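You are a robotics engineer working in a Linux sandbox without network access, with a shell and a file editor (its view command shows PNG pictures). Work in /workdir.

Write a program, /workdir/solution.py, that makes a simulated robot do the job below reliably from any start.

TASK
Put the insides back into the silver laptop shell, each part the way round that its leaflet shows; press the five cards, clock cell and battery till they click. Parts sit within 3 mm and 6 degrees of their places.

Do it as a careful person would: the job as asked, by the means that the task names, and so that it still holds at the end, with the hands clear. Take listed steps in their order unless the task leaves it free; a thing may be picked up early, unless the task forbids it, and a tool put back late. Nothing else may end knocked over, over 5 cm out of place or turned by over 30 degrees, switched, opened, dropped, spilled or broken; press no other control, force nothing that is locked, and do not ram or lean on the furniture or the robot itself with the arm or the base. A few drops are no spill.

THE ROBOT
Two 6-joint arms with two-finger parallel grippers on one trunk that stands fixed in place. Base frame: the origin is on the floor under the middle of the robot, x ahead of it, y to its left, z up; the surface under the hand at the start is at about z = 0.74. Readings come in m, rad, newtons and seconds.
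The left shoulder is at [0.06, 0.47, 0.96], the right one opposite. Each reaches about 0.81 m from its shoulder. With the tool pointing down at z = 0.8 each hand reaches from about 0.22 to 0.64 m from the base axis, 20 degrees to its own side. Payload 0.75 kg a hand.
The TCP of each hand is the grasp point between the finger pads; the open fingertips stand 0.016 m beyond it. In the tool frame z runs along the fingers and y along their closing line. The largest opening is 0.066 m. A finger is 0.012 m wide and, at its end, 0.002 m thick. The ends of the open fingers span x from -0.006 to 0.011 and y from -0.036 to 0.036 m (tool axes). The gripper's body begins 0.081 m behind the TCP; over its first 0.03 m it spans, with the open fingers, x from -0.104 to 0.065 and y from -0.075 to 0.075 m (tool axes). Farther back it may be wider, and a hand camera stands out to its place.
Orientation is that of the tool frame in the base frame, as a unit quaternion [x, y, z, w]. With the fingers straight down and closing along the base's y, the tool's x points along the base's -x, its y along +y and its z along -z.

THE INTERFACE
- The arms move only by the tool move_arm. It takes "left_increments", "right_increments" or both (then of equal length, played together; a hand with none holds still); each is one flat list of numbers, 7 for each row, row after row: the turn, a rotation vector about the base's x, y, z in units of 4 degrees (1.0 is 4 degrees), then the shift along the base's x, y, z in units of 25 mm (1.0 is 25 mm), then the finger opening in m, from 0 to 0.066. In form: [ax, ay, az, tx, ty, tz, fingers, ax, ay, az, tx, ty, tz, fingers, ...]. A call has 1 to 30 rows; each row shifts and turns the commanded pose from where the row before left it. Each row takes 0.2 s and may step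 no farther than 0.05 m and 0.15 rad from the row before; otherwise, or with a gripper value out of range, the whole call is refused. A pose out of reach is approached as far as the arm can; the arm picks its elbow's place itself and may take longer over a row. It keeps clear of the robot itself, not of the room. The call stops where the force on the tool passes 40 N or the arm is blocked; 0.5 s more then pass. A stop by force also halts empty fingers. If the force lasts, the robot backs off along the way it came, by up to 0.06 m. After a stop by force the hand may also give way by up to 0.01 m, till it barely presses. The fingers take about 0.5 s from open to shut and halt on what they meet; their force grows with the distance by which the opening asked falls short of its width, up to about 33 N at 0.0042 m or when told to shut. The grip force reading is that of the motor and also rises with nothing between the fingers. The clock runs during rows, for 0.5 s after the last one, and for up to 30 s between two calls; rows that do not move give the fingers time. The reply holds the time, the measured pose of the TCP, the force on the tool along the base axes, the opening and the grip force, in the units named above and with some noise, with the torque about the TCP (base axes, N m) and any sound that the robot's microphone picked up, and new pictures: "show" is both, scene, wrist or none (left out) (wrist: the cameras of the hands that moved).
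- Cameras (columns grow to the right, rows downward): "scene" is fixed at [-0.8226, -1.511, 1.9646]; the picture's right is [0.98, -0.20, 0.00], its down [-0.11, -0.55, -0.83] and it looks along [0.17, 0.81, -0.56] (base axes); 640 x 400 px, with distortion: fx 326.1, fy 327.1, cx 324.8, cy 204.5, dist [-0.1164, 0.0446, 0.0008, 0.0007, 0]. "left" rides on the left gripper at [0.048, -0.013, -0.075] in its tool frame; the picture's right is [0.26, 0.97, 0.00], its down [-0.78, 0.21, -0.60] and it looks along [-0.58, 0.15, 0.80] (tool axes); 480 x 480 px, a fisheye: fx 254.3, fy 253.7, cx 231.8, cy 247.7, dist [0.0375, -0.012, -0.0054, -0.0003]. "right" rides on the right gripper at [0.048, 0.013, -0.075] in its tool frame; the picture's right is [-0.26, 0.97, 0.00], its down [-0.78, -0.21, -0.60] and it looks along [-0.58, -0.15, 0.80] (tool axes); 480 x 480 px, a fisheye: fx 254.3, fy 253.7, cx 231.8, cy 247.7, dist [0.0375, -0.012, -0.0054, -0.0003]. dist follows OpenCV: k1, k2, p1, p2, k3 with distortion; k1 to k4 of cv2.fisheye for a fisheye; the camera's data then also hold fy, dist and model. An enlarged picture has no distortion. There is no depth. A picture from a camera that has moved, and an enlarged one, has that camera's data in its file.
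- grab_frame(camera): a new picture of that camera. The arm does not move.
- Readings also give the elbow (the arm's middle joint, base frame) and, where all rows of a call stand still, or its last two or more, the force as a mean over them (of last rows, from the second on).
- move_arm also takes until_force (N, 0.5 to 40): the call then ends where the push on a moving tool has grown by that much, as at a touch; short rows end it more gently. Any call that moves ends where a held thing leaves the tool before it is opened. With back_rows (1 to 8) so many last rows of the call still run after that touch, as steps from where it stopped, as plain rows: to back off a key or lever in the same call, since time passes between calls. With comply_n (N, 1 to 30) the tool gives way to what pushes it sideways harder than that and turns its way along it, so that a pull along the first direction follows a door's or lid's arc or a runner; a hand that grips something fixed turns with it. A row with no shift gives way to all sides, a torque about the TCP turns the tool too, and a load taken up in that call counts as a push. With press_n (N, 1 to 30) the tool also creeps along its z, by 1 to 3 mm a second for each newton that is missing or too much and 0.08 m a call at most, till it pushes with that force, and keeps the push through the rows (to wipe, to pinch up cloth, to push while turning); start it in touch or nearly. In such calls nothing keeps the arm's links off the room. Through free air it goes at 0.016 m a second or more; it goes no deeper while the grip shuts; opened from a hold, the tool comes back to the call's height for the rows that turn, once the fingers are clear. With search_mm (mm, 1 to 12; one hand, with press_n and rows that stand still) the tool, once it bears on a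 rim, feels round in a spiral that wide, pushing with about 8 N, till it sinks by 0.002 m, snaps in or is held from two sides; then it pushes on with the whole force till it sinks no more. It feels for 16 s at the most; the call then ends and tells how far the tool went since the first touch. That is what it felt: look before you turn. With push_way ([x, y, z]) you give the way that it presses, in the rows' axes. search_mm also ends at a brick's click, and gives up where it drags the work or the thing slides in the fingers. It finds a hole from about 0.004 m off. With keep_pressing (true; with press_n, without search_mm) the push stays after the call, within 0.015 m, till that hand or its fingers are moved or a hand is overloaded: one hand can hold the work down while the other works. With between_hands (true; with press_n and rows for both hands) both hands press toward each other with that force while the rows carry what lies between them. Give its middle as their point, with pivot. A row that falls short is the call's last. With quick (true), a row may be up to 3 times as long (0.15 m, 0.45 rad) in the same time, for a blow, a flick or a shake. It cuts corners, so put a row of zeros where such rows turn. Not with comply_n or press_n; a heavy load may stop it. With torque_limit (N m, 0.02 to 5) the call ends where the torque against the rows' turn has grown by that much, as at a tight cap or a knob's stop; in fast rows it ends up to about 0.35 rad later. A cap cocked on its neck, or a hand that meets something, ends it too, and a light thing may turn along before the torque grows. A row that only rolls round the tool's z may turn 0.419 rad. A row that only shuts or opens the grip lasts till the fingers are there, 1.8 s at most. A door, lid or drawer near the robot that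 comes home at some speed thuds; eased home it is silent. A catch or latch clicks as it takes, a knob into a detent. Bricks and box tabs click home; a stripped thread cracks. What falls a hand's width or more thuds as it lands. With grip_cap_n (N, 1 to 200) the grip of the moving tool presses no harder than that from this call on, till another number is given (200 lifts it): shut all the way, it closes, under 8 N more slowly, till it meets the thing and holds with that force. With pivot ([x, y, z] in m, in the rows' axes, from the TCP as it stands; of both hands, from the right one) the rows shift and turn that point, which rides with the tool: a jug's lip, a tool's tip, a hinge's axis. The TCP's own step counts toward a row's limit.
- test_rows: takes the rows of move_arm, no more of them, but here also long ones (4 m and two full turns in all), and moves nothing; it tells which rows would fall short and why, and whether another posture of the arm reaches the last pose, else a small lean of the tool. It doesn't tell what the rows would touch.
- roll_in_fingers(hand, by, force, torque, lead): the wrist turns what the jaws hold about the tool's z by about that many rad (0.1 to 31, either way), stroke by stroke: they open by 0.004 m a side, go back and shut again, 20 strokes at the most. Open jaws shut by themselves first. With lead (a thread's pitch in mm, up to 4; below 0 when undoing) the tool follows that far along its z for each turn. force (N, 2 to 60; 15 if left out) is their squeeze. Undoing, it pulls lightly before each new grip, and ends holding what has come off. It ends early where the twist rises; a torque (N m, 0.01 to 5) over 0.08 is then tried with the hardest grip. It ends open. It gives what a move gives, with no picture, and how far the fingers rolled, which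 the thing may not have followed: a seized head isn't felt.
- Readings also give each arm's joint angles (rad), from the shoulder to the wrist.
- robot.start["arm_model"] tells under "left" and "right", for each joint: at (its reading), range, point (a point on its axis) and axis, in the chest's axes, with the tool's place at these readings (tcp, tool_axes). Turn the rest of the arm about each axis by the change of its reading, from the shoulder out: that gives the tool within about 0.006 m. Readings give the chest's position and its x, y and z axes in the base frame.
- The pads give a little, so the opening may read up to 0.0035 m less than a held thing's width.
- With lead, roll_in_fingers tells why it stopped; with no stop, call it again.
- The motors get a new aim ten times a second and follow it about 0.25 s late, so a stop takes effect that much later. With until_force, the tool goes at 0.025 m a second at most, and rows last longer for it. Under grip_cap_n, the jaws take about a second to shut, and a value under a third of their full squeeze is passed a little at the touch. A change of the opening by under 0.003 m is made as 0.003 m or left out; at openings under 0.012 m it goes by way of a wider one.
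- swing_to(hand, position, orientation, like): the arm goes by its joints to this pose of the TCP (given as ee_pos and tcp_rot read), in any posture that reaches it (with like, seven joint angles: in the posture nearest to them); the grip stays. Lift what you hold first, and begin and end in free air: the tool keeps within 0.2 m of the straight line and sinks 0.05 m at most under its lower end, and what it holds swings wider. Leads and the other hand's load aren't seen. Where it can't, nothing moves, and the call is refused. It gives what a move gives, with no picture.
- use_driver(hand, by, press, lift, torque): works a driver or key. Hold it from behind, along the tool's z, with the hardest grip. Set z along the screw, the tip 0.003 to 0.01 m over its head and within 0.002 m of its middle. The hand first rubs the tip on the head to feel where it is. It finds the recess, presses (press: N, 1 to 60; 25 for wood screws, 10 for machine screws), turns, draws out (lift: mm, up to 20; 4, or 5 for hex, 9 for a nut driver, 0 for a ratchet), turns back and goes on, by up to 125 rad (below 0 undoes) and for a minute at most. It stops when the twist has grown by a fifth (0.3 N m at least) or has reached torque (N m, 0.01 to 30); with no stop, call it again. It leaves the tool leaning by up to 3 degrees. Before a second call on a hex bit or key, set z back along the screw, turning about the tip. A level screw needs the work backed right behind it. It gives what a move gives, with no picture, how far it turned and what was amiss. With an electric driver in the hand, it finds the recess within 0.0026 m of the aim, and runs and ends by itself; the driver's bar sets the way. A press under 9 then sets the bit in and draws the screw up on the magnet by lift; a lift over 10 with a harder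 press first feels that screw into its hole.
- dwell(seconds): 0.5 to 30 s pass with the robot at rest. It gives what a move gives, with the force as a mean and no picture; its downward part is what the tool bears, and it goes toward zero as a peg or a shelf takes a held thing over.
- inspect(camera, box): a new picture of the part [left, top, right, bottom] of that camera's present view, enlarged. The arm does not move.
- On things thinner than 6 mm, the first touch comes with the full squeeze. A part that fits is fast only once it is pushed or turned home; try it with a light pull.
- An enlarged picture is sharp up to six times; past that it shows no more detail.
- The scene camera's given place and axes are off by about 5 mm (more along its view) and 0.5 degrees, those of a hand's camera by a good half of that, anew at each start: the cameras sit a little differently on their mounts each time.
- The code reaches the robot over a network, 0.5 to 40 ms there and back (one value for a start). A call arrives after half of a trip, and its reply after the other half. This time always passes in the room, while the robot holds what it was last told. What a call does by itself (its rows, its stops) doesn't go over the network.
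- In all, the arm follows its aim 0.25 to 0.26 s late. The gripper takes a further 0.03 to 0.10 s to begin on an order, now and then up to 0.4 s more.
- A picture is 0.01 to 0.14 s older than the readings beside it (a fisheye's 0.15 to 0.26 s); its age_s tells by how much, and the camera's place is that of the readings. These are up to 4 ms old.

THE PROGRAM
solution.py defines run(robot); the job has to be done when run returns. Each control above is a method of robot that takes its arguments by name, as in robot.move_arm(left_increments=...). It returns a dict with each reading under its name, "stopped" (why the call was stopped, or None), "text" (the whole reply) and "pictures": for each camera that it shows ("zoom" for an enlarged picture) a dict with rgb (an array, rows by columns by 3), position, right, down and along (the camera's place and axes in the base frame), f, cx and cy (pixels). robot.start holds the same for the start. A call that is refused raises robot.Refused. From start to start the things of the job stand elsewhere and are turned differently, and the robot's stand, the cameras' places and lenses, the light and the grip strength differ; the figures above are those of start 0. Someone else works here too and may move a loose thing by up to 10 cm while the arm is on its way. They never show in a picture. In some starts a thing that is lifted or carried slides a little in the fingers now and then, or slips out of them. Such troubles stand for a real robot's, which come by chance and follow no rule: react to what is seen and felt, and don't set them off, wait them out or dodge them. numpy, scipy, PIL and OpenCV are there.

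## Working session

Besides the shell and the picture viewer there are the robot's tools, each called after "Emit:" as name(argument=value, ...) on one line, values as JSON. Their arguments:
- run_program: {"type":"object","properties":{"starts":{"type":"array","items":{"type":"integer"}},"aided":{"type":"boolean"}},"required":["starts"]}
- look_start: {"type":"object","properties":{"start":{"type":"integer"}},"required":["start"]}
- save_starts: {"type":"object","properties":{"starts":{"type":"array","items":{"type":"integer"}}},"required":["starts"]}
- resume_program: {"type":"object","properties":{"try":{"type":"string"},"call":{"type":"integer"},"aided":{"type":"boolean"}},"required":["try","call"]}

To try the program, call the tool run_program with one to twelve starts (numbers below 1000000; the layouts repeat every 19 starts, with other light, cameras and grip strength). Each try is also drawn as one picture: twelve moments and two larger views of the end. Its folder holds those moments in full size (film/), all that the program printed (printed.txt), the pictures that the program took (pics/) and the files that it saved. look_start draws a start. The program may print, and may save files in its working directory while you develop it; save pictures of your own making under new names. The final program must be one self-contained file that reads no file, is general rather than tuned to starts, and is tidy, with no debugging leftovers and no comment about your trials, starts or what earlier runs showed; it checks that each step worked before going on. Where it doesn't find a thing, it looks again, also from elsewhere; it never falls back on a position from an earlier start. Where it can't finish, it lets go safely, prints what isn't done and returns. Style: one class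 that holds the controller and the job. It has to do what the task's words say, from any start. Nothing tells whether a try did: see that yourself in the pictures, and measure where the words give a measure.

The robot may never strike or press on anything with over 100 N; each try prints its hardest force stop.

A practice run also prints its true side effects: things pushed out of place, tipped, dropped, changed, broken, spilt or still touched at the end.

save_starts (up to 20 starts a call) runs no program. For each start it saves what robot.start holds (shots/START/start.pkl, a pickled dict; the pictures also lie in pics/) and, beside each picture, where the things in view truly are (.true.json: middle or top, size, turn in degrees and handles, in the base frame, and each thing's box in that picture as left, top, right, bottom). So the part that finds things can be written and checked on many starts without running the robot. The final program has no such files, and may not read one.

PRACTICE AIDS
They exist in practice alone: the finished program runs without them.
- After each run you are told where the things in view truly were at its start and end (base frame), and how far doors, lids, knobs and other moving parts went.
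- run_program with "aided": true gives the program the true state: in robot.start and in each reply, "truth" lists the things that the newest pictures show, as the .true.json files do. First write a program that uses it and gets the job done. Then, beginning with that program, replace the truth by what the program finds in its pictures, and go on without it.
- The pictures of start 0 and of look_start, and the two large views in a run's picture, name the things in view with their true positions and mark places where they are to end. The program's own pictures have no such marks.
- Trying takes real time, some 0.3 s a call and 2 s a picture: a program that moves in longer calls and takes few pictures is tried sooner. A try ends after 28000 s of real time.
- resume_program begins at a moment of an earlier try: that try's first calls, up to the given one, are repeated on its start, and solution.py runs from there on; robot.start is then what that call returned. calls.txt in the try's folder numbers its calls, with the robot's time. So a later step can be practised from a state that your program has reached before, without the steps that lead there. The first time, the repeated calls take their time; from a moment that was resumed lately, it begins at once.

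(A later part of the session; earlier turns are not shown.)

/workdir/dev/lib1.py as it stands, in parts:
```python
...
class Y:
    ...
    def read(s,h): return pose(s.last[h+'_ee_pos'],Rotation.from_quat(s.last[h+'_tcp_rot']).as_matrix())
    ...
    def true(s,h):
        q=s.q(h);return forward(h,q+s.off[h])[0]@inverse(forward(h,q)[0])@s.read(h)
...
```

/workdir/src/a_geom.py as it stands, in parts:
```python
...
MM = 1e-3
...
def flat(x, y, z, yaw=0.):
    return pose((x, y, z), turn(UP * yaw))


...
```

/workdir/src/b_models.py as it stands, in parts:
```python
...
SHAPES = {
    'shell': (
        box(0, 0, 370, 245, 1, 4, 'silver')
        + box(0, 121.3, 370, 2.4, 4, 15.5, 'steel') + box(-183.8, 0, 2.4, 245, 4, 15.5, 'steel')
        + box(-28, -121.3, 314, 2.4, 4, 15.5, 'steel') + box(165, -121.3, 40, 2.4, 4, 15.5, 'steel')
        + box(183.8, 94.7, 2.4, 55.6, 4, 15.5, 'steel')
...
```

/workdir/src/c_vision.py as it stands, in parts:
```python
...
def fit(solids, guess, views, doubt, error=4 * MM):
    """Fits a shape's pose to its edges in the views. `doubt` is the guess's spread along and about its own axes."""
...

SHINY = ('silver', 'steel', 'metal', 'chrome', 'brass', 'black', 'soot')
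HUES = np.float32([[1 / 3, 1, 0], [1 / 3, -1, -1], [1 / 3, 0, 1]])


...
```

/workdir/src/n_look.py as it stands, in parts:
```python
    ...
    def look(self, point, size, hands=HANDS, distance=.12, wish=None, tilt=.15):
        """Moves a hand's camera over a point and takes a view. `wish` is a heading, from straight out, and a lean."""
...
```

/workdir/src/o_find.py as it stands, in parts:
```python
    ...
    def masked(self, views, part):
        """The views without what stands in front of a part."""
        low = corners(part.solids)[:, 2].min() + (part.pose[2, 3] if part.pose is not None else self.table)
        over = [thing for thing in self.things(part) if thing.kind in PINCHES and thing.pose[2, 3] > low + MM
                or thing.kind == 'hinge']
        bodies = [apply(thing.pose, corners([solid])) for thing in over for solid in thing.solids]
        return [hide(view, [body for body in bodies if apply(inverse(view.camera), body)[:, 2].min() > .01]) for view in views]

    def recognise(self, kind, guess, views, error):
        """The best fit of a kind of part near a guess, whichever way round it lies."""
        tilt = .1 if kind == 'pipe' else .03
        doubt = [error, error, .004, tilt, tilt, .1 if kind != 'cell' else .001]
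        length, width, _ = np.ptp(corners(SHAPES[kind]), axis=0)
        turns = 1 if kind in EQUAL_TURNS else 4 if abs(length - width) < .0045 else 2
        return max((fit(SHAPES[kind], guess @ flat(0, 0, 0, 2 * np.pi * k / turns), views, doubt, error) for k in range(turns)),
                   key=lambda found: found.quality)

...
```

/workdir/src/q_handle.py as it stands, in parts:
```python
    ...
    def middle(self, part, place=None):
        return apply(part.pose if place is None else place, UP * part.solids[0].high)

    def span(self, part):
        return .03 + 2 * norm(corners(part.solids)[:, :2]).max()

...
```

```bash
cd /workdir; cat src/q_handle.py; for f in mk.sh dbg.py job.py t24.py sf.py c2.py c1.py; do echo "=== $f"; cat dev/$f; done; ls runs
```

```text
    # Taking parts and putting them down.

    def middle(self, part, place=None):
        return apply(part.pose if place is None else place, UP * part.solids[0].high)

    def span(self, part):
        return .03 + 2 * norm(corners(part.solids)[:, :2]).max()

    def examine(self, part):
        """Takes a close look at a part where it is thought to be; tells whether it is there."""
        view = self.look(self.middle(part), self.span(part))
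        found = self.recognise(part.kind, part.pose, self.masked([view], part), .005)
        if found.quality > .55:
            self.update(part, found.pose)
        return found.quality > .55

    def update(self, thing, place):
        """Notes a new pose of a thing, and of the parts that it holds."""
        change = place @ inverse(thing.pose)
        for part in [part for part in self.parts if part.base is thing and part.placed]:
            self.update(part, change @ part.pose)
        thing.pose = place

    def locate(self, part):
        """Finds a part: where it was last seen, else round about there, else anywhere on the table."""
        if part.pose is not None and (self.examine(part) or self.spot(part, [self.overview(*part.pose[:2, 3])]) and self.examine(part)):
            return
        self.sweep()
        if part.pose is None or not self.examine(part):
            raise Setback('it was not found')

    def register(self, base, views, error=2 * MM):
        """Measures the shell or the board afresh near where the views look; gives its pose as it appears there."""
        focus = pose(apply(inverse(base.pose), views[0].point) * (1, 1, 0))
        solids = [SimpleNamespace(**{**vars(solid), 'outline': solid.outline - focus[:2, 3]}) for solid in base.solids]
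        found = fit(solids, base.pose @ focus, self.masked(views, base), [error, error, .0015, .006, .006, 6 * error], 2 * error)
        if found.quality < .5 or found.count < 25:
            raise Setback('the %s is not where it was' % base.kind)
        change = inverse(base.pose @ focus) @ found.pose
        self.update(base, base.pose @ focus @ flat(*change[:2, 3], 0, yaw_of(change)) @ inverse(focus))
        return found.pose @ inverse(focus)

    def pinch(self, hand, part):
        self.play(hand, [], opening=0, wait=1, grip_cap_n=HANDLING[part.kind].squeeze)
        return self.reading[hand + '_finger_gap']

    def measure_hold(self, hand, error):
        """Looks how the held part lies in the fingers."""
        hold, tip = self.held[hand], self.tip(hand)
        view = self.snapshot(hand, self.middle(hold.part, tip @ hold.place), self.span(hold.part))
        found = fit(hold.part.solids, tip @ hold.place, [view], [error] * 3 + [.08, .08, .08 if hold.part.kind != 'cell' else .001], 2 * error)
        if found.quality < .45:
            raise Setback('it is not in the fingers as it should be')
        hold.place = inverse(tip) @ found.pose

    def pick(self, part, leg):
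        hand = leg.hand
        gaps = np.minimum(leg.width + MM * np.array([14, 10, 7, 5, 3.5]), WIDEST)
        rooms = clearance(apply(part.pose @ leg.tip, np.array([gripper(gap) for gap in gaps])) + UP * 2 * MM, self.things(part), 1.5 * MM)
        opening = max(gaps[rooms.argmax()], .012)
        depth = min(corners(part.solids)[:, 2].max() - leg.tip[2, 3], .014)
        self.travel(hand, shifted(part.pose @ leg.tip, UP * (depth + .014)), opening=opening, wait=3)
        view = self.snapshot(hand, self.middle(part), self.span(part))
        found = fit(part.solids, part.pose, self.masked([view], part), [.003, .003, .002, .02, .02, .04 if part.kind != 'cell' else .001])
        if found.quality < .5:
            raise Setback('it has moved')
        self.update(part, found.pose)
        goal = part.pose @ leg.tip
        touch = self.hover(hand, shifted(goal, UP * max(depth + .003, .006)))
        if self.lower(hand, goal, 0, depth if opening < leg.width + .006 else -2 * MM, touch) < -MM:
            self.hop(hand, goal, 3 * MM)
            self.lower(hand, goal, 0, -2 * MM, touch)
        gap = self.pinch(hand, part)
        if not leg.width - .008 < gap < leg.width + .005 or gap < .002:
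            self.release(hand, opening)
            raise Setback('the fingers missed it')
        place = inverse(self.tip(hand)) @ part.pose
        place[1, 3] = inverse(leg.tip)[1, 3]
        self.held[hand] = SimpleNamespace(part=part, place=place, width=min(leg.width, gap + .0035))
        self.move(hand, shifted(goal, UP * .02), pace=.005)
        self.measure_hold(hand, .003)

    def release(self, hand, opening=None):
        """Opens the fingers a little and draws them up."""
        hold, self.held[hand] = self.held[hand], None
        if hold:
            hold.part.pose = self.tip(hand) @ hold.place
        self.play(hand, [], opening=opening or max(hold.width + .0035, .012), wait=2, grip_cap_n=200)
        tip = self.tip(hand)
        self.move(hand, shifted(tip, UP * .006), pace=.002)
        self.move(hand, self.raised(hand, self.tip(hand), tip[2, 3] + .03), pace=.01)

    def put_down(self, hand, place):
        self.travel(hand, shifted(place @ inverse(self.held[hand].place), UP * .012))
        self.lower(hand, place, -.01, 0, self.hover(hand, shifted(place @ inverse(self.held[hand].place), UP * .005)))
        self.release(hand)

    def insert(self, hand, home):
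        """Brings the held part over its place, lines the two up by sight and feels it in."""
        hold = self.held[hand]
        part, handling = hold.part, HANDLING[hold.part.kind]
        target, part.clicks = part.base.pose @ home, self.clicks
        self.travel(hand, shifted(target @ inverse(hold.place), UP * .026), wait=3)
        self.measure_hold(hand, .002)
        view = self.snapshot(hand, target[:3, 3], self.span(part) + .04)
        view = hide(view, [apply(self.tip(hand) @ hold.place, corners([solid])) for solid in part.solids])
        goal = self.register(part.base, [view]) @ home
        touch = self.hover(hand, shifted(goal @ inverse(hold.place), UP * (handling.rim + 4.5 * MM)))
        height = top = self.lower(hand, goal, -.004, handling.rim, touch)
        depth = handling.rim - handling.drop
        for count in range(1, 13):
            if height < handling.drop + .35 * depth or height < top - .7 * depth:
                break
            spot = nudged(goal, .3 * MM * np.sqrt(count) * np.array([np.cos(2.4 * count), np.sin(2.4 * count), 0, 0, 0, 0]))
            self.hop(hand, spot, 3.5 * MM)
            top, height = max(top, height), self.lower(hand, spot, -.004, height, touch)
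        self.release(hand)

    def inspect(self, part):
        """Looks at a part and at what it sits on; tells whether it is in its place."""
        view = self.look(self.middle(part), self.span(part) + .03)
        local = self.register(part.base, [view])
        found = fit(part.solids, part.pose, self.masked([view], part), [.003, .003, .003, .08, .08, .08 if part.kind != 'cell' else .001], .005)
        miss = inverse(local @ part.home) @ found.pose
        askew = min(abs(wrap(yaw_of(miss) - yaw * DEG)) for yaw in EQUAL_TURNS.get(part.kind, [0])) * (part.kind != 'cell')
        height = apply(miss, level(part.solids[0], 0))[:, 2].max()
        part.placed = (found.quality > .5 and norm(miss[:2, 3]) < 1.8 * MM and askew < 4 * DEG
                       and height < (3.4 if part.kind in CLICKING else 2.4) * MM)
        if found.quality > .5:
            self.update(part, part.base.pose @ part.home @ (flat(*miss[:2, 3], 0, yaw_of(miss)) if part.placed else miss))
        return part.placed

    def fetch(self, part):
        """One leg of a part's way: takes it and puts it in its place or, failing that, somewhere better."""
        self.locate(part)
        leg = self.plan(part)
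        self.pick(part, leg)
        hold = self.held[leg.hand]
        options = ways(part.kind, [inverse(hold.place)], [hold.width], [0])
        leg = self.route(part, options, np.where(np.array(HANDS) == leg.hand, 0, np.inf)[:, None])
        if not np.isfinite(leg.cost):
            self.put_down(leg.hand, part.pose)
        elif leg.relay is not None:
            self.put_down(leg.hand, leg.relay)
        else:
            self.insert(leg.hand, leg.home)
            return self.inspect(part)

    def press(self, part):
        """Presses a part down with the shut fingers, harder and harder, until it clicks."""
        options = [part.pose @ pose(UP * corners(part.solids)[:, 2].max(), tool_axes(heading * DEG, lean * DEG))
                   for heading in range(0, 360, 30) for lean in range(-18, 49, 6)]
        tips = np.array([shifted(tip, UP * abs(tip[2, 0]) * 5 * MM) for tip in options])
        free = clearance(apply(tips, gripper(0)), self.things(part)) > 2 * MM
        costs = np.array([self.strain(hand, tips) + 4 * tips[:, 2, 0] ** 2 + np.where(free, 0, np.inf) for hand in HANDS])
        if not np.isfinite(costs).any():
            raise Setback('it cannot be reached to press it')
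        hand, tip = HANDS[costs.argmin() // len(tips)], tips[costs.argmin() % len(tips)]
        self.travel(hand, shifted(tip, UP * .02), opening=0, grip_cap_n=10)
        self.lower(hand, tip, -.005, 0, self.hover(hand, shifted(tip, UP * .005)))
        for force in (8, 13, 19, 26):
            stopped = self.send(hand, [self.aim[hand]] * 8, dict(press_n=force, push_way=[0, 0, -1]))
            part.clicked = self.clicks > part.clicks
            if stopped or part.clicked:
                break
        self.move(hand, shifted(self.tip(hand), UP * .02), pace=.005)
        return part.clicked
=== mk.sh
cd /workdir; cat src/[a-z]_*.py "$@" > solution.py; python3 -m py_compile solution.py && wc -l solution.py
=== dbg.py

import pickle,time,os,sys,traceback
np.set_printoptions(precision=1,suppress=True,linewidth=220)
LOG=open('log.txt','w');VIEWS=[];NC=[0];VERB=[1];LOC=[0];LAST=[0]
def log(*a): print(NC[0],*a,file=LOG,flush=True)
def pack(v):
    d=dict(vars(v));d.pop('plan',0);d['image']=(np.clip(np.exp(v.image[...,:3])-14+.5,0,255).astype(np.uint8),v.image[...,3]>.5);return d
class Spy:
    def __init__(s,r): s.r=r;s.start=r.start;s.Refused=r.Refused;s.truth=[]
    def __getattr__(s,k):
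        def f(**kw):
            NC[0]+=1;o=getattr(s.r,k)(**kw);s.truth=o.get('truth') or s.truth
            if o.get('stopped'): log('   STOPPED',o['stopped'])
            for l in o['text'].split('\n'):
                if l.strip() and not l.startswith(('clock','left_','right_','chest ','left joints','right joints','stopped','stops so')) and k not in('inspect','grab_frame'): log('   TEXT',l[:300])
            return o
        return f
def d6(d): return '[%.1f %.1f %.1f | %.1f %.1f %.1f]'%(*d[:3]*1e3,*d[3:]/DEG)
_fit=fit;QUIET=[0]
def fit(solids,guess,views,doubt,error=4*MM):
    f=LAST[0]=_fit(solids,guess,views,doubt,error)
    if not QUIET[0]:
        k=([k for k,s in SHAPES.items() if len(s)==len(solids) and s[0].high==solids[0].high and np.allclose(np.ptp(s[0].outline,axis=0),np.ptp(solids[0].outline,axis=0))]+['?'])[0]
        log('     fit',k,'q%.2f n%d'%(f.quality,f.count),d6(difference(inverse(guess)@f.pose,np.eye(4))),'z%.1f'%(f.pose[2,3]*1e3-740))
        pickle.dump((NC[0],k,[pack(v) for v in views],solids,guess,f.pose,doubt,error),open('fit%04d_%d.pkl'%(NC[0],len(VIEWS)),'wb'));VIEWS.append(0)
    return f
def trace(a,name,show=None,quiet=False):
    f=getattr(a,name)
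    def g(*x,**k):
        log(' >',name,*[getattr(v,'kind',v) for v in x if isinstance(v,str) or hasattr(v,'kind')]) if not show else 0
        QUIET[0]+=quiet
        try: r=f(*x,**k)
        except Setback as e: log('  SETBACK in',name,e);raise
        finally: QUIET[0]-=quiet
        if show and show(r,*x): log('  ',name,show(r,*x))
        return r
    setattr(a,name,g)
def save(a,tag):
    pickle.dump(({k:v for k,v in vars(a).items() if k not in('robot','reading') and not callable(v)},NC[0]),open('state%04d.pkl'%NC[0],'wb'));log('STATE',tag,'t=%.0f cpu=%.0f'%(a.reading['clock'],time.process_time()))
def begin(robot,state=None):
    spy=Spy(robot)
    if state:
        d,n=pickle.load(open('/workdir/runs/'+state,'rb'));NC[0]=n
        a=LaptopAssembler(SimpleNamespace(start=pickle.load(open('/workdir/shots/0/start.pkl','rb'))));vars(a).update(d);a.robot=spy;a.reading=robot.start
    else: a=LaptopAssembler(spy)
    for p in a.parts:
        p.solids=SHAPES[p.kind]
        if not hasattr(p,'placed'): p.placed=p.pose is not None and norm((p.base.pose@p.home-p.pose)[:3,3])<.004
    for n in('calibrate','sweep','spot'): trace(a,n,quiet=True)
    for n in('locate','pick','insert','put_down','release'): trace(a,n)
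    trace(a,'route',lambda r,p,*x:'%s c%.1f %s w%.0f tip%s lean%.0f %s'%(p.kind,r.cost,r.hand,r.width*1e3,r.tip[:3,3]*1e3,np.degrees(np.arcsin(r.tip[2,0])),'' if r.relay is None else 'RELAY %s'%(r.relay[:3,3]*1e3)))
    trace(a,'pinch',lambda r,h,p:'gap %.1f F %.1f'%(r*1e3,a.reading[h+'_finger_force']))
    trace(a,'lower',lambda r,h,g,*x:'h %.1f miss %s bear %.1f/%.1f'%(r*1e3,a.steering(h,g)[0]*1e3,a.bearing(h),x[-1]))
    st=a.steering;last=[0]
    def steering(h,g):
        r=st(h,g)
        if VERB[0] and last[0]!=NC[0]: last[0]=NC[0];log('       .',r[0]*1e3,'%.1f'%a.bearing(h))
        return r
    a.steering=steering
    trace(a,'hop',lambda r,h,g,*x:'miss %s'%(a.steering(h,g)[0]*1e3))
    trace(a,'press',lambda r,p:'%s %s'%(p.kind,r))
    trace(a,'inspect',lambda r,p:'%s %s %s'%(p.kind,r,d6(difference(inverse(LOC[0]@p.home)@LAST[0].pose,np.eye(4)))))
    trace(a,'register',lambda r,*x:LOC.__setitem__(0,r) or '')
    return a
=== job.py
def job(a,parts):
    for p in parts:
        if p.kind in('caddy','drive'): continue
        ok=False
        for k in range(3):
            save(a,p.kind)
            try:
                if a.fetch(p):
                    ok=True
                    if p.kind in CLICKING: ok=a.press(p)
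                    break
            except Setback as e:
                log('SETBACK',e)
                for h in HANDS:
                    if a.held[h]: a.put_down(h,a.held[h].part.pose)
        print(p.kind,ok,k,end='; ')
        if not ok and p.kind=='board': break
    save(a,'end')
=== t24.py
def run(robot):
    a=begin(robot,'038_start3/state0341.pkl');job(a,a.parts[5:11])
=== sf.py
exec(open('dev/sw.py').read())
def unpack(d): rgb,m=d['image'];return SimpleNamespace(**{**d,'image':np.dstack([tones(rgb),m.astype(np.float32)])})
def loadfit(r,n):
    n,_,j=str(n).partition('.');fs=sorted(glob.glob('%s/fit%04d_*.pkl'%(r,int(n))),key=lambda f:int(f.split('_')[-1][:-4]))
    N,k,V,solids,guess,P,doubt,error=pickle.load(open(fs[int(j or 0)],'rb'));return SimpleNamespace(kind=k,views=[unpack(v) for v in V],solids=solids,guess=guess,pose=P,doubt=doubt,error=error)
def lastrun(s=None): return sorted(glob.glob('runs/*_start%s'%(s or '*')))[-1]
if __name__=='__main__':
    r=sys.argv[1] if '/' in sys.argv[1] else lastrun(sys.argv[1].strip('-'));ims=[];lb=[]
    for n in sys.argv[2:]:
        f=loadfit(r,n.strip('cr'))
        for v in f.views: ims.append(overlay(v,[(f.solids,f.pose)],crop='c' in n,raw='r' in n));lb.append(n+f.kind)
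    sheet(ims,cols=min(4,len(ims)),size=400 if len(ims)>3 else 480,labels=lb)
=== c2.py
exec(open('dev/sf.py').read().split("if __name__")[0])
rng=np.random.default_rng(0)
for n in sys.argv[2:]:
    f=loadfit(sys.argv[1],n);T=flat(.440,-.391,.7537)
    print(n,[ '%.2f/%.1f'%(r.quality,norm((r.pose-T)[:3,3])*1e3) for k in range(10) for r in [fit(SHAPES[f.kind],shifted(T,rng.normal(0,.002,3)),f.views,f.doubt,f.error)]])
=== c1.py
exec(open('dev/sf.py').read().split("if __name__")[0])
ims=[];lb=[]
for n in sys.argv[2:]:
    f=loadfit(sys.argv[1],n);r=fit(SHAPES[f.kind],f.guess,f.views,f.doubt,f.error);print(n,f.kind,r.quality,r.count,difference(inverse(f.guess)@r.pose,np.eye(4))*1e3,r.pose[:3,3]*1e3)
    ims.append(overlay(f.views[0],[(SHAPES[f.kind],r.pose)],crop=True));lb.append(n)
sheet(ims,cols=min(4,len(ims)),size=400,labels=lb)
002_start1
003_start0
004_start0
005_start0
006_start0
007_start0
008_start0
009_start1
009_start2
009_start3
010_start3
011_start3
012_start3
013_start3
014_start3
015_start3
016_start3
017_start3
018_start3
019_start3
020_start3
021_start1
021_start2
021_start3
022_start3
023_start3
024_start3
025_start3
026_start3
027_start3
028_start3
029_start3
030_start3
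031_start3
032_start0
032_start1
032_start2
032_start4
032_start5
032_start6
032_start7
032_start8
033_start3
034_start10
034_start11
034_start12
034_start9
035_start9
036_start9
037_start9
038_start3
038_start9
039_start3
040_start9
041_start9
042_start9
043_start3
044_start9
```

```bash
cd /workdir; cat dev/sw.py; python3 dev/c2.py runs/043_start3 473 477; python3 dev/c2.py runs/038_start3 468 470; python3 dev/sf.py runs/043_start3 473cr 477cr 473c 477c
```

```text
exec(open('dev/vis.py').read())
def loadV(r):
    V,n,shell,truth=pickle.load(open(r+'/V.pkl','rb'));out=[]
    for d in V:
        rgb,m=d['image'];out.append(SimpleNamespace(**{**d,'image':np.dstack([tones(rgb),m.astype(np.float32)])}))
    l=0
    for v in out: l=v.light=daylight(v.image,l)
    return out,n,shell,truth
RUNS=['runs/032_start%d'%s for s in (0,1,2,4,5,6,7,8)]
NAMES={'shell':'shell','board':'main board','blower':'blower','caddy':'caddy','drive':'drive','reader':'reader','port':'port board','jack':'jack','speaker':'speaker','hinge':'hinge','pipe':'heat pipe','chip':'core chip','battery':'battery','memory':'memory','storage':'storage','modem':'modem','radio':'radio','cell':'cell'}
def mosaic(V,step=.001):
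    X,Y=np.meshgrid(np.arange(.85,.12,-step),np.arange(.8,-.72,-step),indexing='ij');P=np.dstack([X,Y,0*X+.748]);best=np.full(X.shape,-9.);out=np.zeros(X.shape+(3,),np.uint8)
    for v in V:
        im=sample(v.image,project(v,P));r=unit(P-v.camera[:3,3]);s=np.where(im[...,3]>.99,-r[...,2],-10);m=s>best;best[m]=s[m];out[m]=np.clip(np.exp(im[m][:,:3])-14,0,255)
    return out
REST={'chip':.0145,'memory':.0135,'storage':.0135,'modem':.0135,'radio':.0135,'cell':.0135}
def good_views(V,p,n=3):
    o=[]
    for v in V:
        u=project(v,p)
        if np.all(np.abs(u-240)<215) and v.image[int(u[1]),int(u[0]),3]>.5: o.append((unit(p-v.camera[:3,3])[2],v))
    return [v for _,v in sorted(o,key=lambda a:a[0])[:n]]
473 ['1.00/0.8', '1.00/0.8', '1.00/0.8', '0.19/6.3', '0.26/5.6', '0.18/6.6', '1.00/0.8', '1.00/0.8', '1.00/0.8', '0.20/6.4']
477 ['1.00/0.6', '1.00/0.6', '1.00/0.6', '1.00/0.6', '1.00/0.6', '1.00/0.6', '1.00/0.6', '1.00/0.6', '1.00/0.6', '1.00/0.6']
468 ['1.00/1.0', '1.00/1.0', '1.00/0.9', '0.19/6.8', '0.29/6.3', '0.19/6.8', '1.00/0.9', '1.00/1.0', '1.00/0.9', '0.19/6.8']
470 ['1.00/0.2', '1.00/0.2', '1.00/0.3', '1.00/0.3', '1.00/0.2', '1.00/0.3', '1.00/0.2', '1.00/0.2', '1.00/0.2', '1.00/0.2']
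```

View /tmp/a.png

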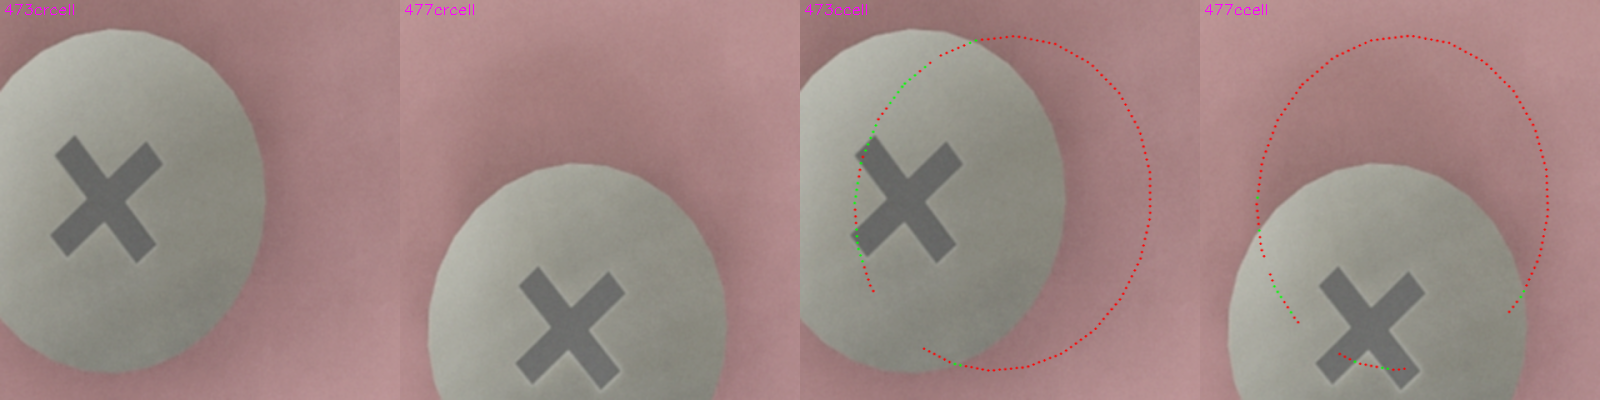

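```bash
cd /workdir; python3 - <<'E'
import json
t=json.load(open('shots/3/pics/000_scene.true.json'))
for x in (t if isinstance(t,list) else t['things']):
    print(json.dumps(x)[:330])
E
cat dev/lib2.py
```

```text
{"name": "silver laptop shell", "centre": [0.363, 0.001, 0.749], "size": [0.37, 0.245, 0.019], "yaw": -93.0, "tilt": 0, "foot_top_z": [0.74, 0.759], "box": [408, 198, 462, 227]}
{"name": "blue main board", "centre": [0.299, 0.289, 0.748], "size": [0.145, 0.183, 0.016], "yaw": -90.0, "tilt": 0, "foot_top_z": [0.74, 0.756], "box": [399, 192, 429, 199]}
{"name": "black blower", "centre": [0.259, 0.488, 0.745], "size": [0.06, 0.06, 0.01], "yaw": -36.0, "tilt": 0, "foot_top_z": [0.74, 0.75], "box": [398, 184, 409, 189]}
{"name": "disk caddy", "centre": [0.384, 0.432, 0.745], "size": [0.07, 0.1, 0.01], "yaw": -99.0, "tilt": 0, "foot_top_z": [0.74, 0.749], "box": [415, 187, 431, 192]}
{"name": "slim disc drive", "centre": [0.294, -0.334, 0.747], "size": [0.129, 0.128, 0.014], "yaw": -104.0, "tilt": 0, "foot_top_z": [0.74, 0.753], "box": [416, 227, 445, 244]}
{"name": "card reader", "centre": [0.273, -0.478, 0.744], "size": [0.06, 0.042, 0.008], "yaw": 129.0, "tilt": 0, "foot_top_z": [0.74, 0.748], "box": [424, 245, 441, 255]}
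{"name": "small port board", "centre": [0.638, -0.456, 0.744], "size": [0.026, 0.042, 0.008], "yaw": 59.0, "tilt": 0, "foot_top_z": [0.74, 0.748], "box": [510, 249, 521, 255]}
{"name": "yellow charging jack", "centre": [0.307, -0.228, 0.747], "size": [0.012, 0.016, 0.015], "yaw": -102.0, "tilt": 0, "foot_top_z": [0.74, 0.755]}
{"name": "small speaker", "centre": [0.654, 0.263, 0.746], "size": [0.024, 0.038, 0.012], "yaw": 102.0, "tilt": 0, "foot_top_z": [0.74, 0.752]}
{"name": "left lid hinge", "centre": [0.563, 0.481, 0.766], "size": [0.034, 0.038, 0.052], "yaw": 0.0, "tilt": 0, "foot_top_z": [0.74, 0.792]}
{"name": "small speaker", "centre": [0.535, -0.172, 0.746], "size": [0.024, 0.038, 0.012], "yaw": -170.0, "tilt": 0, "foot_top_z": [0.74, 0.752], "box": [468, 222, 476, 227]}
{"name": "right lid hinge", "centre": [0.688, 0.348, 0.766], "size": [0.034, 0.038, 0.052], "yaw": -163.0, "tilt": 0, "foot_top_z": [0.74, 0.792], "box": [467, 188, 475, 197]}
{"name": "copper heat pipe", "centre": [0.489, 0.28, 0.746], "size": [0.136, 0.066, 0.016], "yaw": -97.0, "tilt": 7, "foot_top_z": [0.729, 0.763], "box": [438, 191, 450, 201]}
{"name": "dual core chip", "centre": [0.531, -0.464, 0.755], "size": [0.035, 0.035, 0.004], "yaw": -2.0, "tilt": 0, "foot_top_z": [0.753, 0.757], "box": [486, 246, 497, 252]}
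{"name": "long battery block", "centre": [0.558, 0.025, 0.749], "size": [0.204, 0.044, 0.018], "yaw": -79.0, "tilt": 0, "foot_top_z": [0.74, 0.758], "box": [454, 204, 478, 220]}
{"name": "memory card", "centre": [0.538, -0.268, 0.754], "size": [0.03, 0.068, 0.003], "yaw": -92.0, "tilt": 0, "foot_top_z": [0.753, 0.756], "box": [472, 229, 487, 233]}
import pickle
np.set_printoptions(precision=1,suppress=True,linewidth=200)
PICS=[]
def start3(robot):
    a=LaptopAssembler(robot)
    a.offsets={'left':np.radians([-0.46,0.37,-0.52,1.56,2.6,0.59])*MIRROR['left'],'right':np.radians([0.72,-0.28,-0.23,-2.5,0.48,2.15])}
    a.opening={h:robot.start[h+'_finger_gap'] for h in HANDS}
    return a
def see(a,h,n,tag=''):
    r=a.robot.grab_frame(camera=h);PICS.append((tag,r['pictures'][h]));pickle.dump(PICS,open('P.pkl','wb'));t=[t for t in r['truth'] if n in t['name']]
    if not t: t=[t for t in a.robot.grab_frame(camera='scene')['truth'] if n in t['name']]
    t=t[0];print(tag,'tip',a.tip(h)[:3,3]*1e3,'F',a.force(h),n,t['centre'],t['yaw'],t['tilt']);return flat(*t['centre'][:2],.74,t['yaw']*DEG)
def stand(a,h,n,F,L,t,gap,pre=4,hc=.004):
    u=F[:3,0];R=tool_axes(yaw_of(F),12*DEG);corner=R@[-.006,0,0]
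    def at(p): return pose(p-corner,R)
    P=apply(F,[-L/2-.008,0,hc])
    a.move(h,at(P+UP*.06),opening=gap,pace=.04);a.settle(h,at(P+UP*.015),.0015);a.settle(h,at(P),.0008)
    G=at(P+u*.018)
    for k in range(5):
        b=a.tip(h)[:3,3];a.move(h,G,pace=.003,push=u*pre,free=False);d=(a.tip(h)[:3,3]-b)@u
        G=shifted(G,u*((a.tip(h)[:3,3]-G[:3,3])@u+.002));print('adv',d*1e3)
        if d<.0012: break
    P=a.tip(h)[:3,3]+corner;hc=P[2]-.74;see(a,h,n,'contact')
    for a0,a1 in((0,8),(8,20),(20,45),(45,70),(70,90)):
        A=np.radians(np.linspace(a0,a1,(a1-a0)//2+1)[1:])
        path=[a.solve(h,at(P+u*(L-L*np.cos(f)-(t-hc)*np.sin(f))+UP*(L*np.sin(f)+hc*np.cos(f)-hc))) for f in A]
        push=[pre*(u*np.cos(f)-UP*np.sin(f))+.6*(u*np.sin(f)+UP*np.cos(f)) for f in A]
        a.play(h,path,push=np.array(push),free=False);see(a,h,n,'arc%d'%a1)
    a.move(h,shifted(a.tip(h),UP*.03),pace=.004);return see(a,h,n,'off')
def stand2(a,h,n,F,L,t,pre=3,hc=.002,roll=12,follow=0,side=1):
    u=F[:3,0];v=F[:3,1]
    def at(p,f=0):
        R=turn(v*(follow*min(f,50*DEG)-roll*DEG))@tool_axes(yaw_of(F)+side*np.pi/2);return pose(p+R[:,1]*np.sign(R[:,1]@u)*.033,R)
    def cp(): T=a.tip(h);return T[:3,3]-T[:3,1]*np.sign(T[:3,1]@u)*.033
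    P=apply(F,[-L/2-.008,0,hc])
    a.move(h,at(P+UP*.06),opening=.066,pace=.04);a.settle(h,at(P+UP*.015),.0015);a.settle(h,at(P),.0008)
    for k in range(8):
        b=cp();G=P+u*((b-P)@u+.003);a.move(h,at(G),pace=.003,push=u*pre*.5,free=False);d=(cp()-b)@u;print('adv %.1f'%(d*1e3),end=' ')
        if d<.0012: break
    P=cp();hc=P[2]-.74;see(a,h,n,'contact');print(P*1e3)
    for a0,a1 in((0,10),(10,20),(20,28),(28,36),(36,46),(46,58),(58,70),(70,80),(80,90)):
        A=np.radians(np.linspace(a0,a1,(a1-a0)//2+1)[1:])
        path=[a.solve(h,at(P+u*(L-L*np.cos(f)-(t-hc)*np.sin(f))+UP*(L*np.sin(f)+hc*np.cos(f)-hc),f)) for f in A]
        push=[pre/max(np.cos(f),.5)*(u*np.cos(f)-UP*np.sin(f))+.6*(u*np.sin(f)+UP*np.cos(f)) for f in A]
        a.play(h,path,push=np.array(push),free=False);see(a,h,n,'arc%d'%a1)
    a.move(h,shifted(a.tip(h),UP*.03),pace=.004);return see(a,h,n,'off')
def camE(robot,h):
    s=robot.start;p=s['pictures'][h]
    return inverse(pose(s[h+'_ee_pos'],Rotation.from_quat(s[h+'_tcp_rot']).as_matrix())@TIP)@pose(p['position'],np.array([p['right'],p['down'],p['along']]).T)
def fish(p,c):
    r=np.hypot(c[0],c[1]);th=np.arctan2(r,c[2]);k=p['dist'];td=th*(1+k[0]*th**2+k[1]*th**4+k[2]*th**6+k[3]*th**8)
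    return np.array([p['cx']+p['f']*td*c[0]/r,p['cy']+p['fy']*td*c[1]/r])
```

View /workdir/start0/pics/000_scene.png

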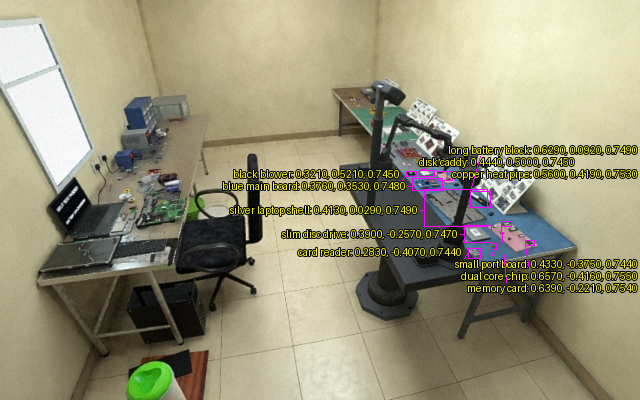

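```bash
cd /workdir; python3 - <<'E'
import re
p='src/c_vision.py';s=open(p).read()
s=s.replace('''

SHINY = (''','''

def refit(solids, guess, views, doubt, error=4 * MM):
    """A fit that, as long as it comes out poor, is begun anew from beside the guess."""
    best = fit(solids, guess, views, doubt, error)
    for x, y in ((1, 0), (-1, 0), (0, 1), (0, -1)):
        if best.quality < .75:
            again = fit(solids, guess @ flat(.7 * error * x, .7 * error * y, 0), views, doubt, error / 2)
            best = again if again.quality * again.count > best.quality * best.count else best
    return best


SHINY = (''',1)
open(p,'w').write(s)
p='src/q_handle.py';s=open(p).read()
s=s.replace("found = fit(hold.part.solids","found = refit(hold.part.solids").replace("found = fit(part.solids","found = refit(part.solids")
s=s.replace('''        view = self.look(self.middle(part), self.span(part))
        found = self.recognise(part.kind, part.pose, self.masked([view], part), .005)
''','''        views = self.masked([self.look(self.middle(part), self.span(part))], part)
        found = self.recognise(part.kind, part.pose, views, .005, refit)
''')
open(p,'w').write(s)
p='src/o_find.py';s=open(p).read()
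s=s.replace("def recognise(self, kind, guess, views, error):","def recognise(self, kind, guess, views, error, method=fit):").replace("return max((fit(SHAPES[kind], guess @","return max((method(SHAPES[kind], guess @")
open(p,'w').write(s)
E
sed -i 's/for r in \[fit(/for r in [refit(/' dev/c2.py; cat dev/vis.py | head -5; python3 dev/c2.py runs/043_start3 473;python3 dev/c2.py runs/038_start3 468;  sed -i 's/VERB=\[1\]/VERB=[0]/' dev/dbg.py; bash dev/mk.sh dev/dbg.py dev/job.py dev/t24.py
```

```text
import sys,pickle,ast,time,glob;sys.path.insert(0,'/workdir/dev')
from sheet import sheet
for f in('a_geom','b_models','c_vision'): exec(open('/workdir/src/%s.py'%f).read())
np.set_printoptions(precision=2,suppress=True,linewidth=200)
def loadD(): return sum([pickle.load(open('/workdir/runs/%s/D.pkl'%r,'rb')) for r in('028_start3','030_start3')],[])
473 ['1.00/0.8', '1.00/0.8', '1.00/0.8', '1.00/0.8', '1.00/0.8', '1.00/0.8', '1.00/0.8', '1.00/0.8', '1.00/0.8', '1.00/0.8']
468 ['1.00/1.0', '1.00/1.0', '1.00/0.9', '1.00/0.9', '1.00/0.9', '1.00/0.9', '1.00/0.9', '1.00/1.0', '1.00/0.9', '1.00/1.0']
1353 solution.py
```

Emit:
resume_program(try="038_start3", call=341)

```text
start 3: the program ran to its end; ended at 1257 s after 476 calls; force stops 0; side effects: none; picture: runs/045_start3/film.png
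truly, at the start (base frame, m): silver laptop shell middle [0.363, 0.001, 0.749], turned -93.0 degrees; blue main board middle [0.299, 0.289, 0.748], turned -90.0 degrees; black blower middle [0.259, 0.488, 0.745], turned -36.0 degrees; disk caddy middle [0.384, 0.432, 0.745], turned -99.0 degrees; slim disc drive middle [0.294, -0.334, 0.747], turned -104.0 degrees; card reader middle [0.273, -0.478, 0.744], turned 129.0 degrees; small port board middle [0.638, -0.456, 0.744], turned 59.0 degrees; yellow charging jack middle [0.307, -0.228, 0.747], turned -102.0 degrees; small speaker middle [0.654, 0.263, 0.746], turned 102.0 degrees; left lid hinge middle [0.563, 0.481, 0.766], turned 0.0 degrees; small speaker middle [0.535, -0.172, 0.746], turned -170.0 degrees; right lid hinge middle [0.688, 0.348, 0.766], turned -163.0 degrees; copper heat pipe middle [0.489, 0.28, 0.746], turned -97.0 degrees; dual core chip middle [0.531, -0.464, 0.755], turned -2.0 degrees; long battery block middle [0.558, 0.025, 0.749], turned -79.0 degrees; memory card middle [0.538, -0.268, 0.754], turned -92.0 degrees
truly, at the end (base frame, m): silver laptop shell middle [0.363, 0.0, 0.749], turned -93.0 degrees; blue main board middle [0.339, 0.023, 0.756], turned -93.0 degrees; black blower middle [0.402, 0.126, 0.749], turned -93.0 degrees; disk caddy middle [0.384, 0.432, 0.745], turned -99.0 degrees; slim disc drive middle [0.294, -0.334, 0.747], turned -104.0 degrees; card reader middle [0.273, -0.478, 0.744], turned 129.0 degrees; small port board middle [0.638, -0.456, 0.744], turned 59.0 degrees; yellow charging jack middle [0.248, -0.131, 0.751], turned -93.0 degrees; small speaker middle [0.535, -0.172, 0.746], turned -170.0 degrees; right lid hinge middle [0.688, 0.348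, 0.766], turned -163.0 degrees; copper heat pipe middle [0.401, 0.109, 0.752], turned -93.0 degrees; dual core chip middle [0.398, 0.055, 0.753], turned -93.0 degrees; long battery block middle [0.558, 0.025, 0.749], turned -79.0 degrees; memory card middle [0.383, -0.029, 0.754], turned -93.0 degrees; memory card middle [0.295, -0.024, 0.754], turned -93.0 degrees; storage card middle [0.396, 0.013, 0.754], turned -93.0 degrees
memory True 1; memory True 2; cell True 0; modem True 0; radio True 0; storage True 1;
```

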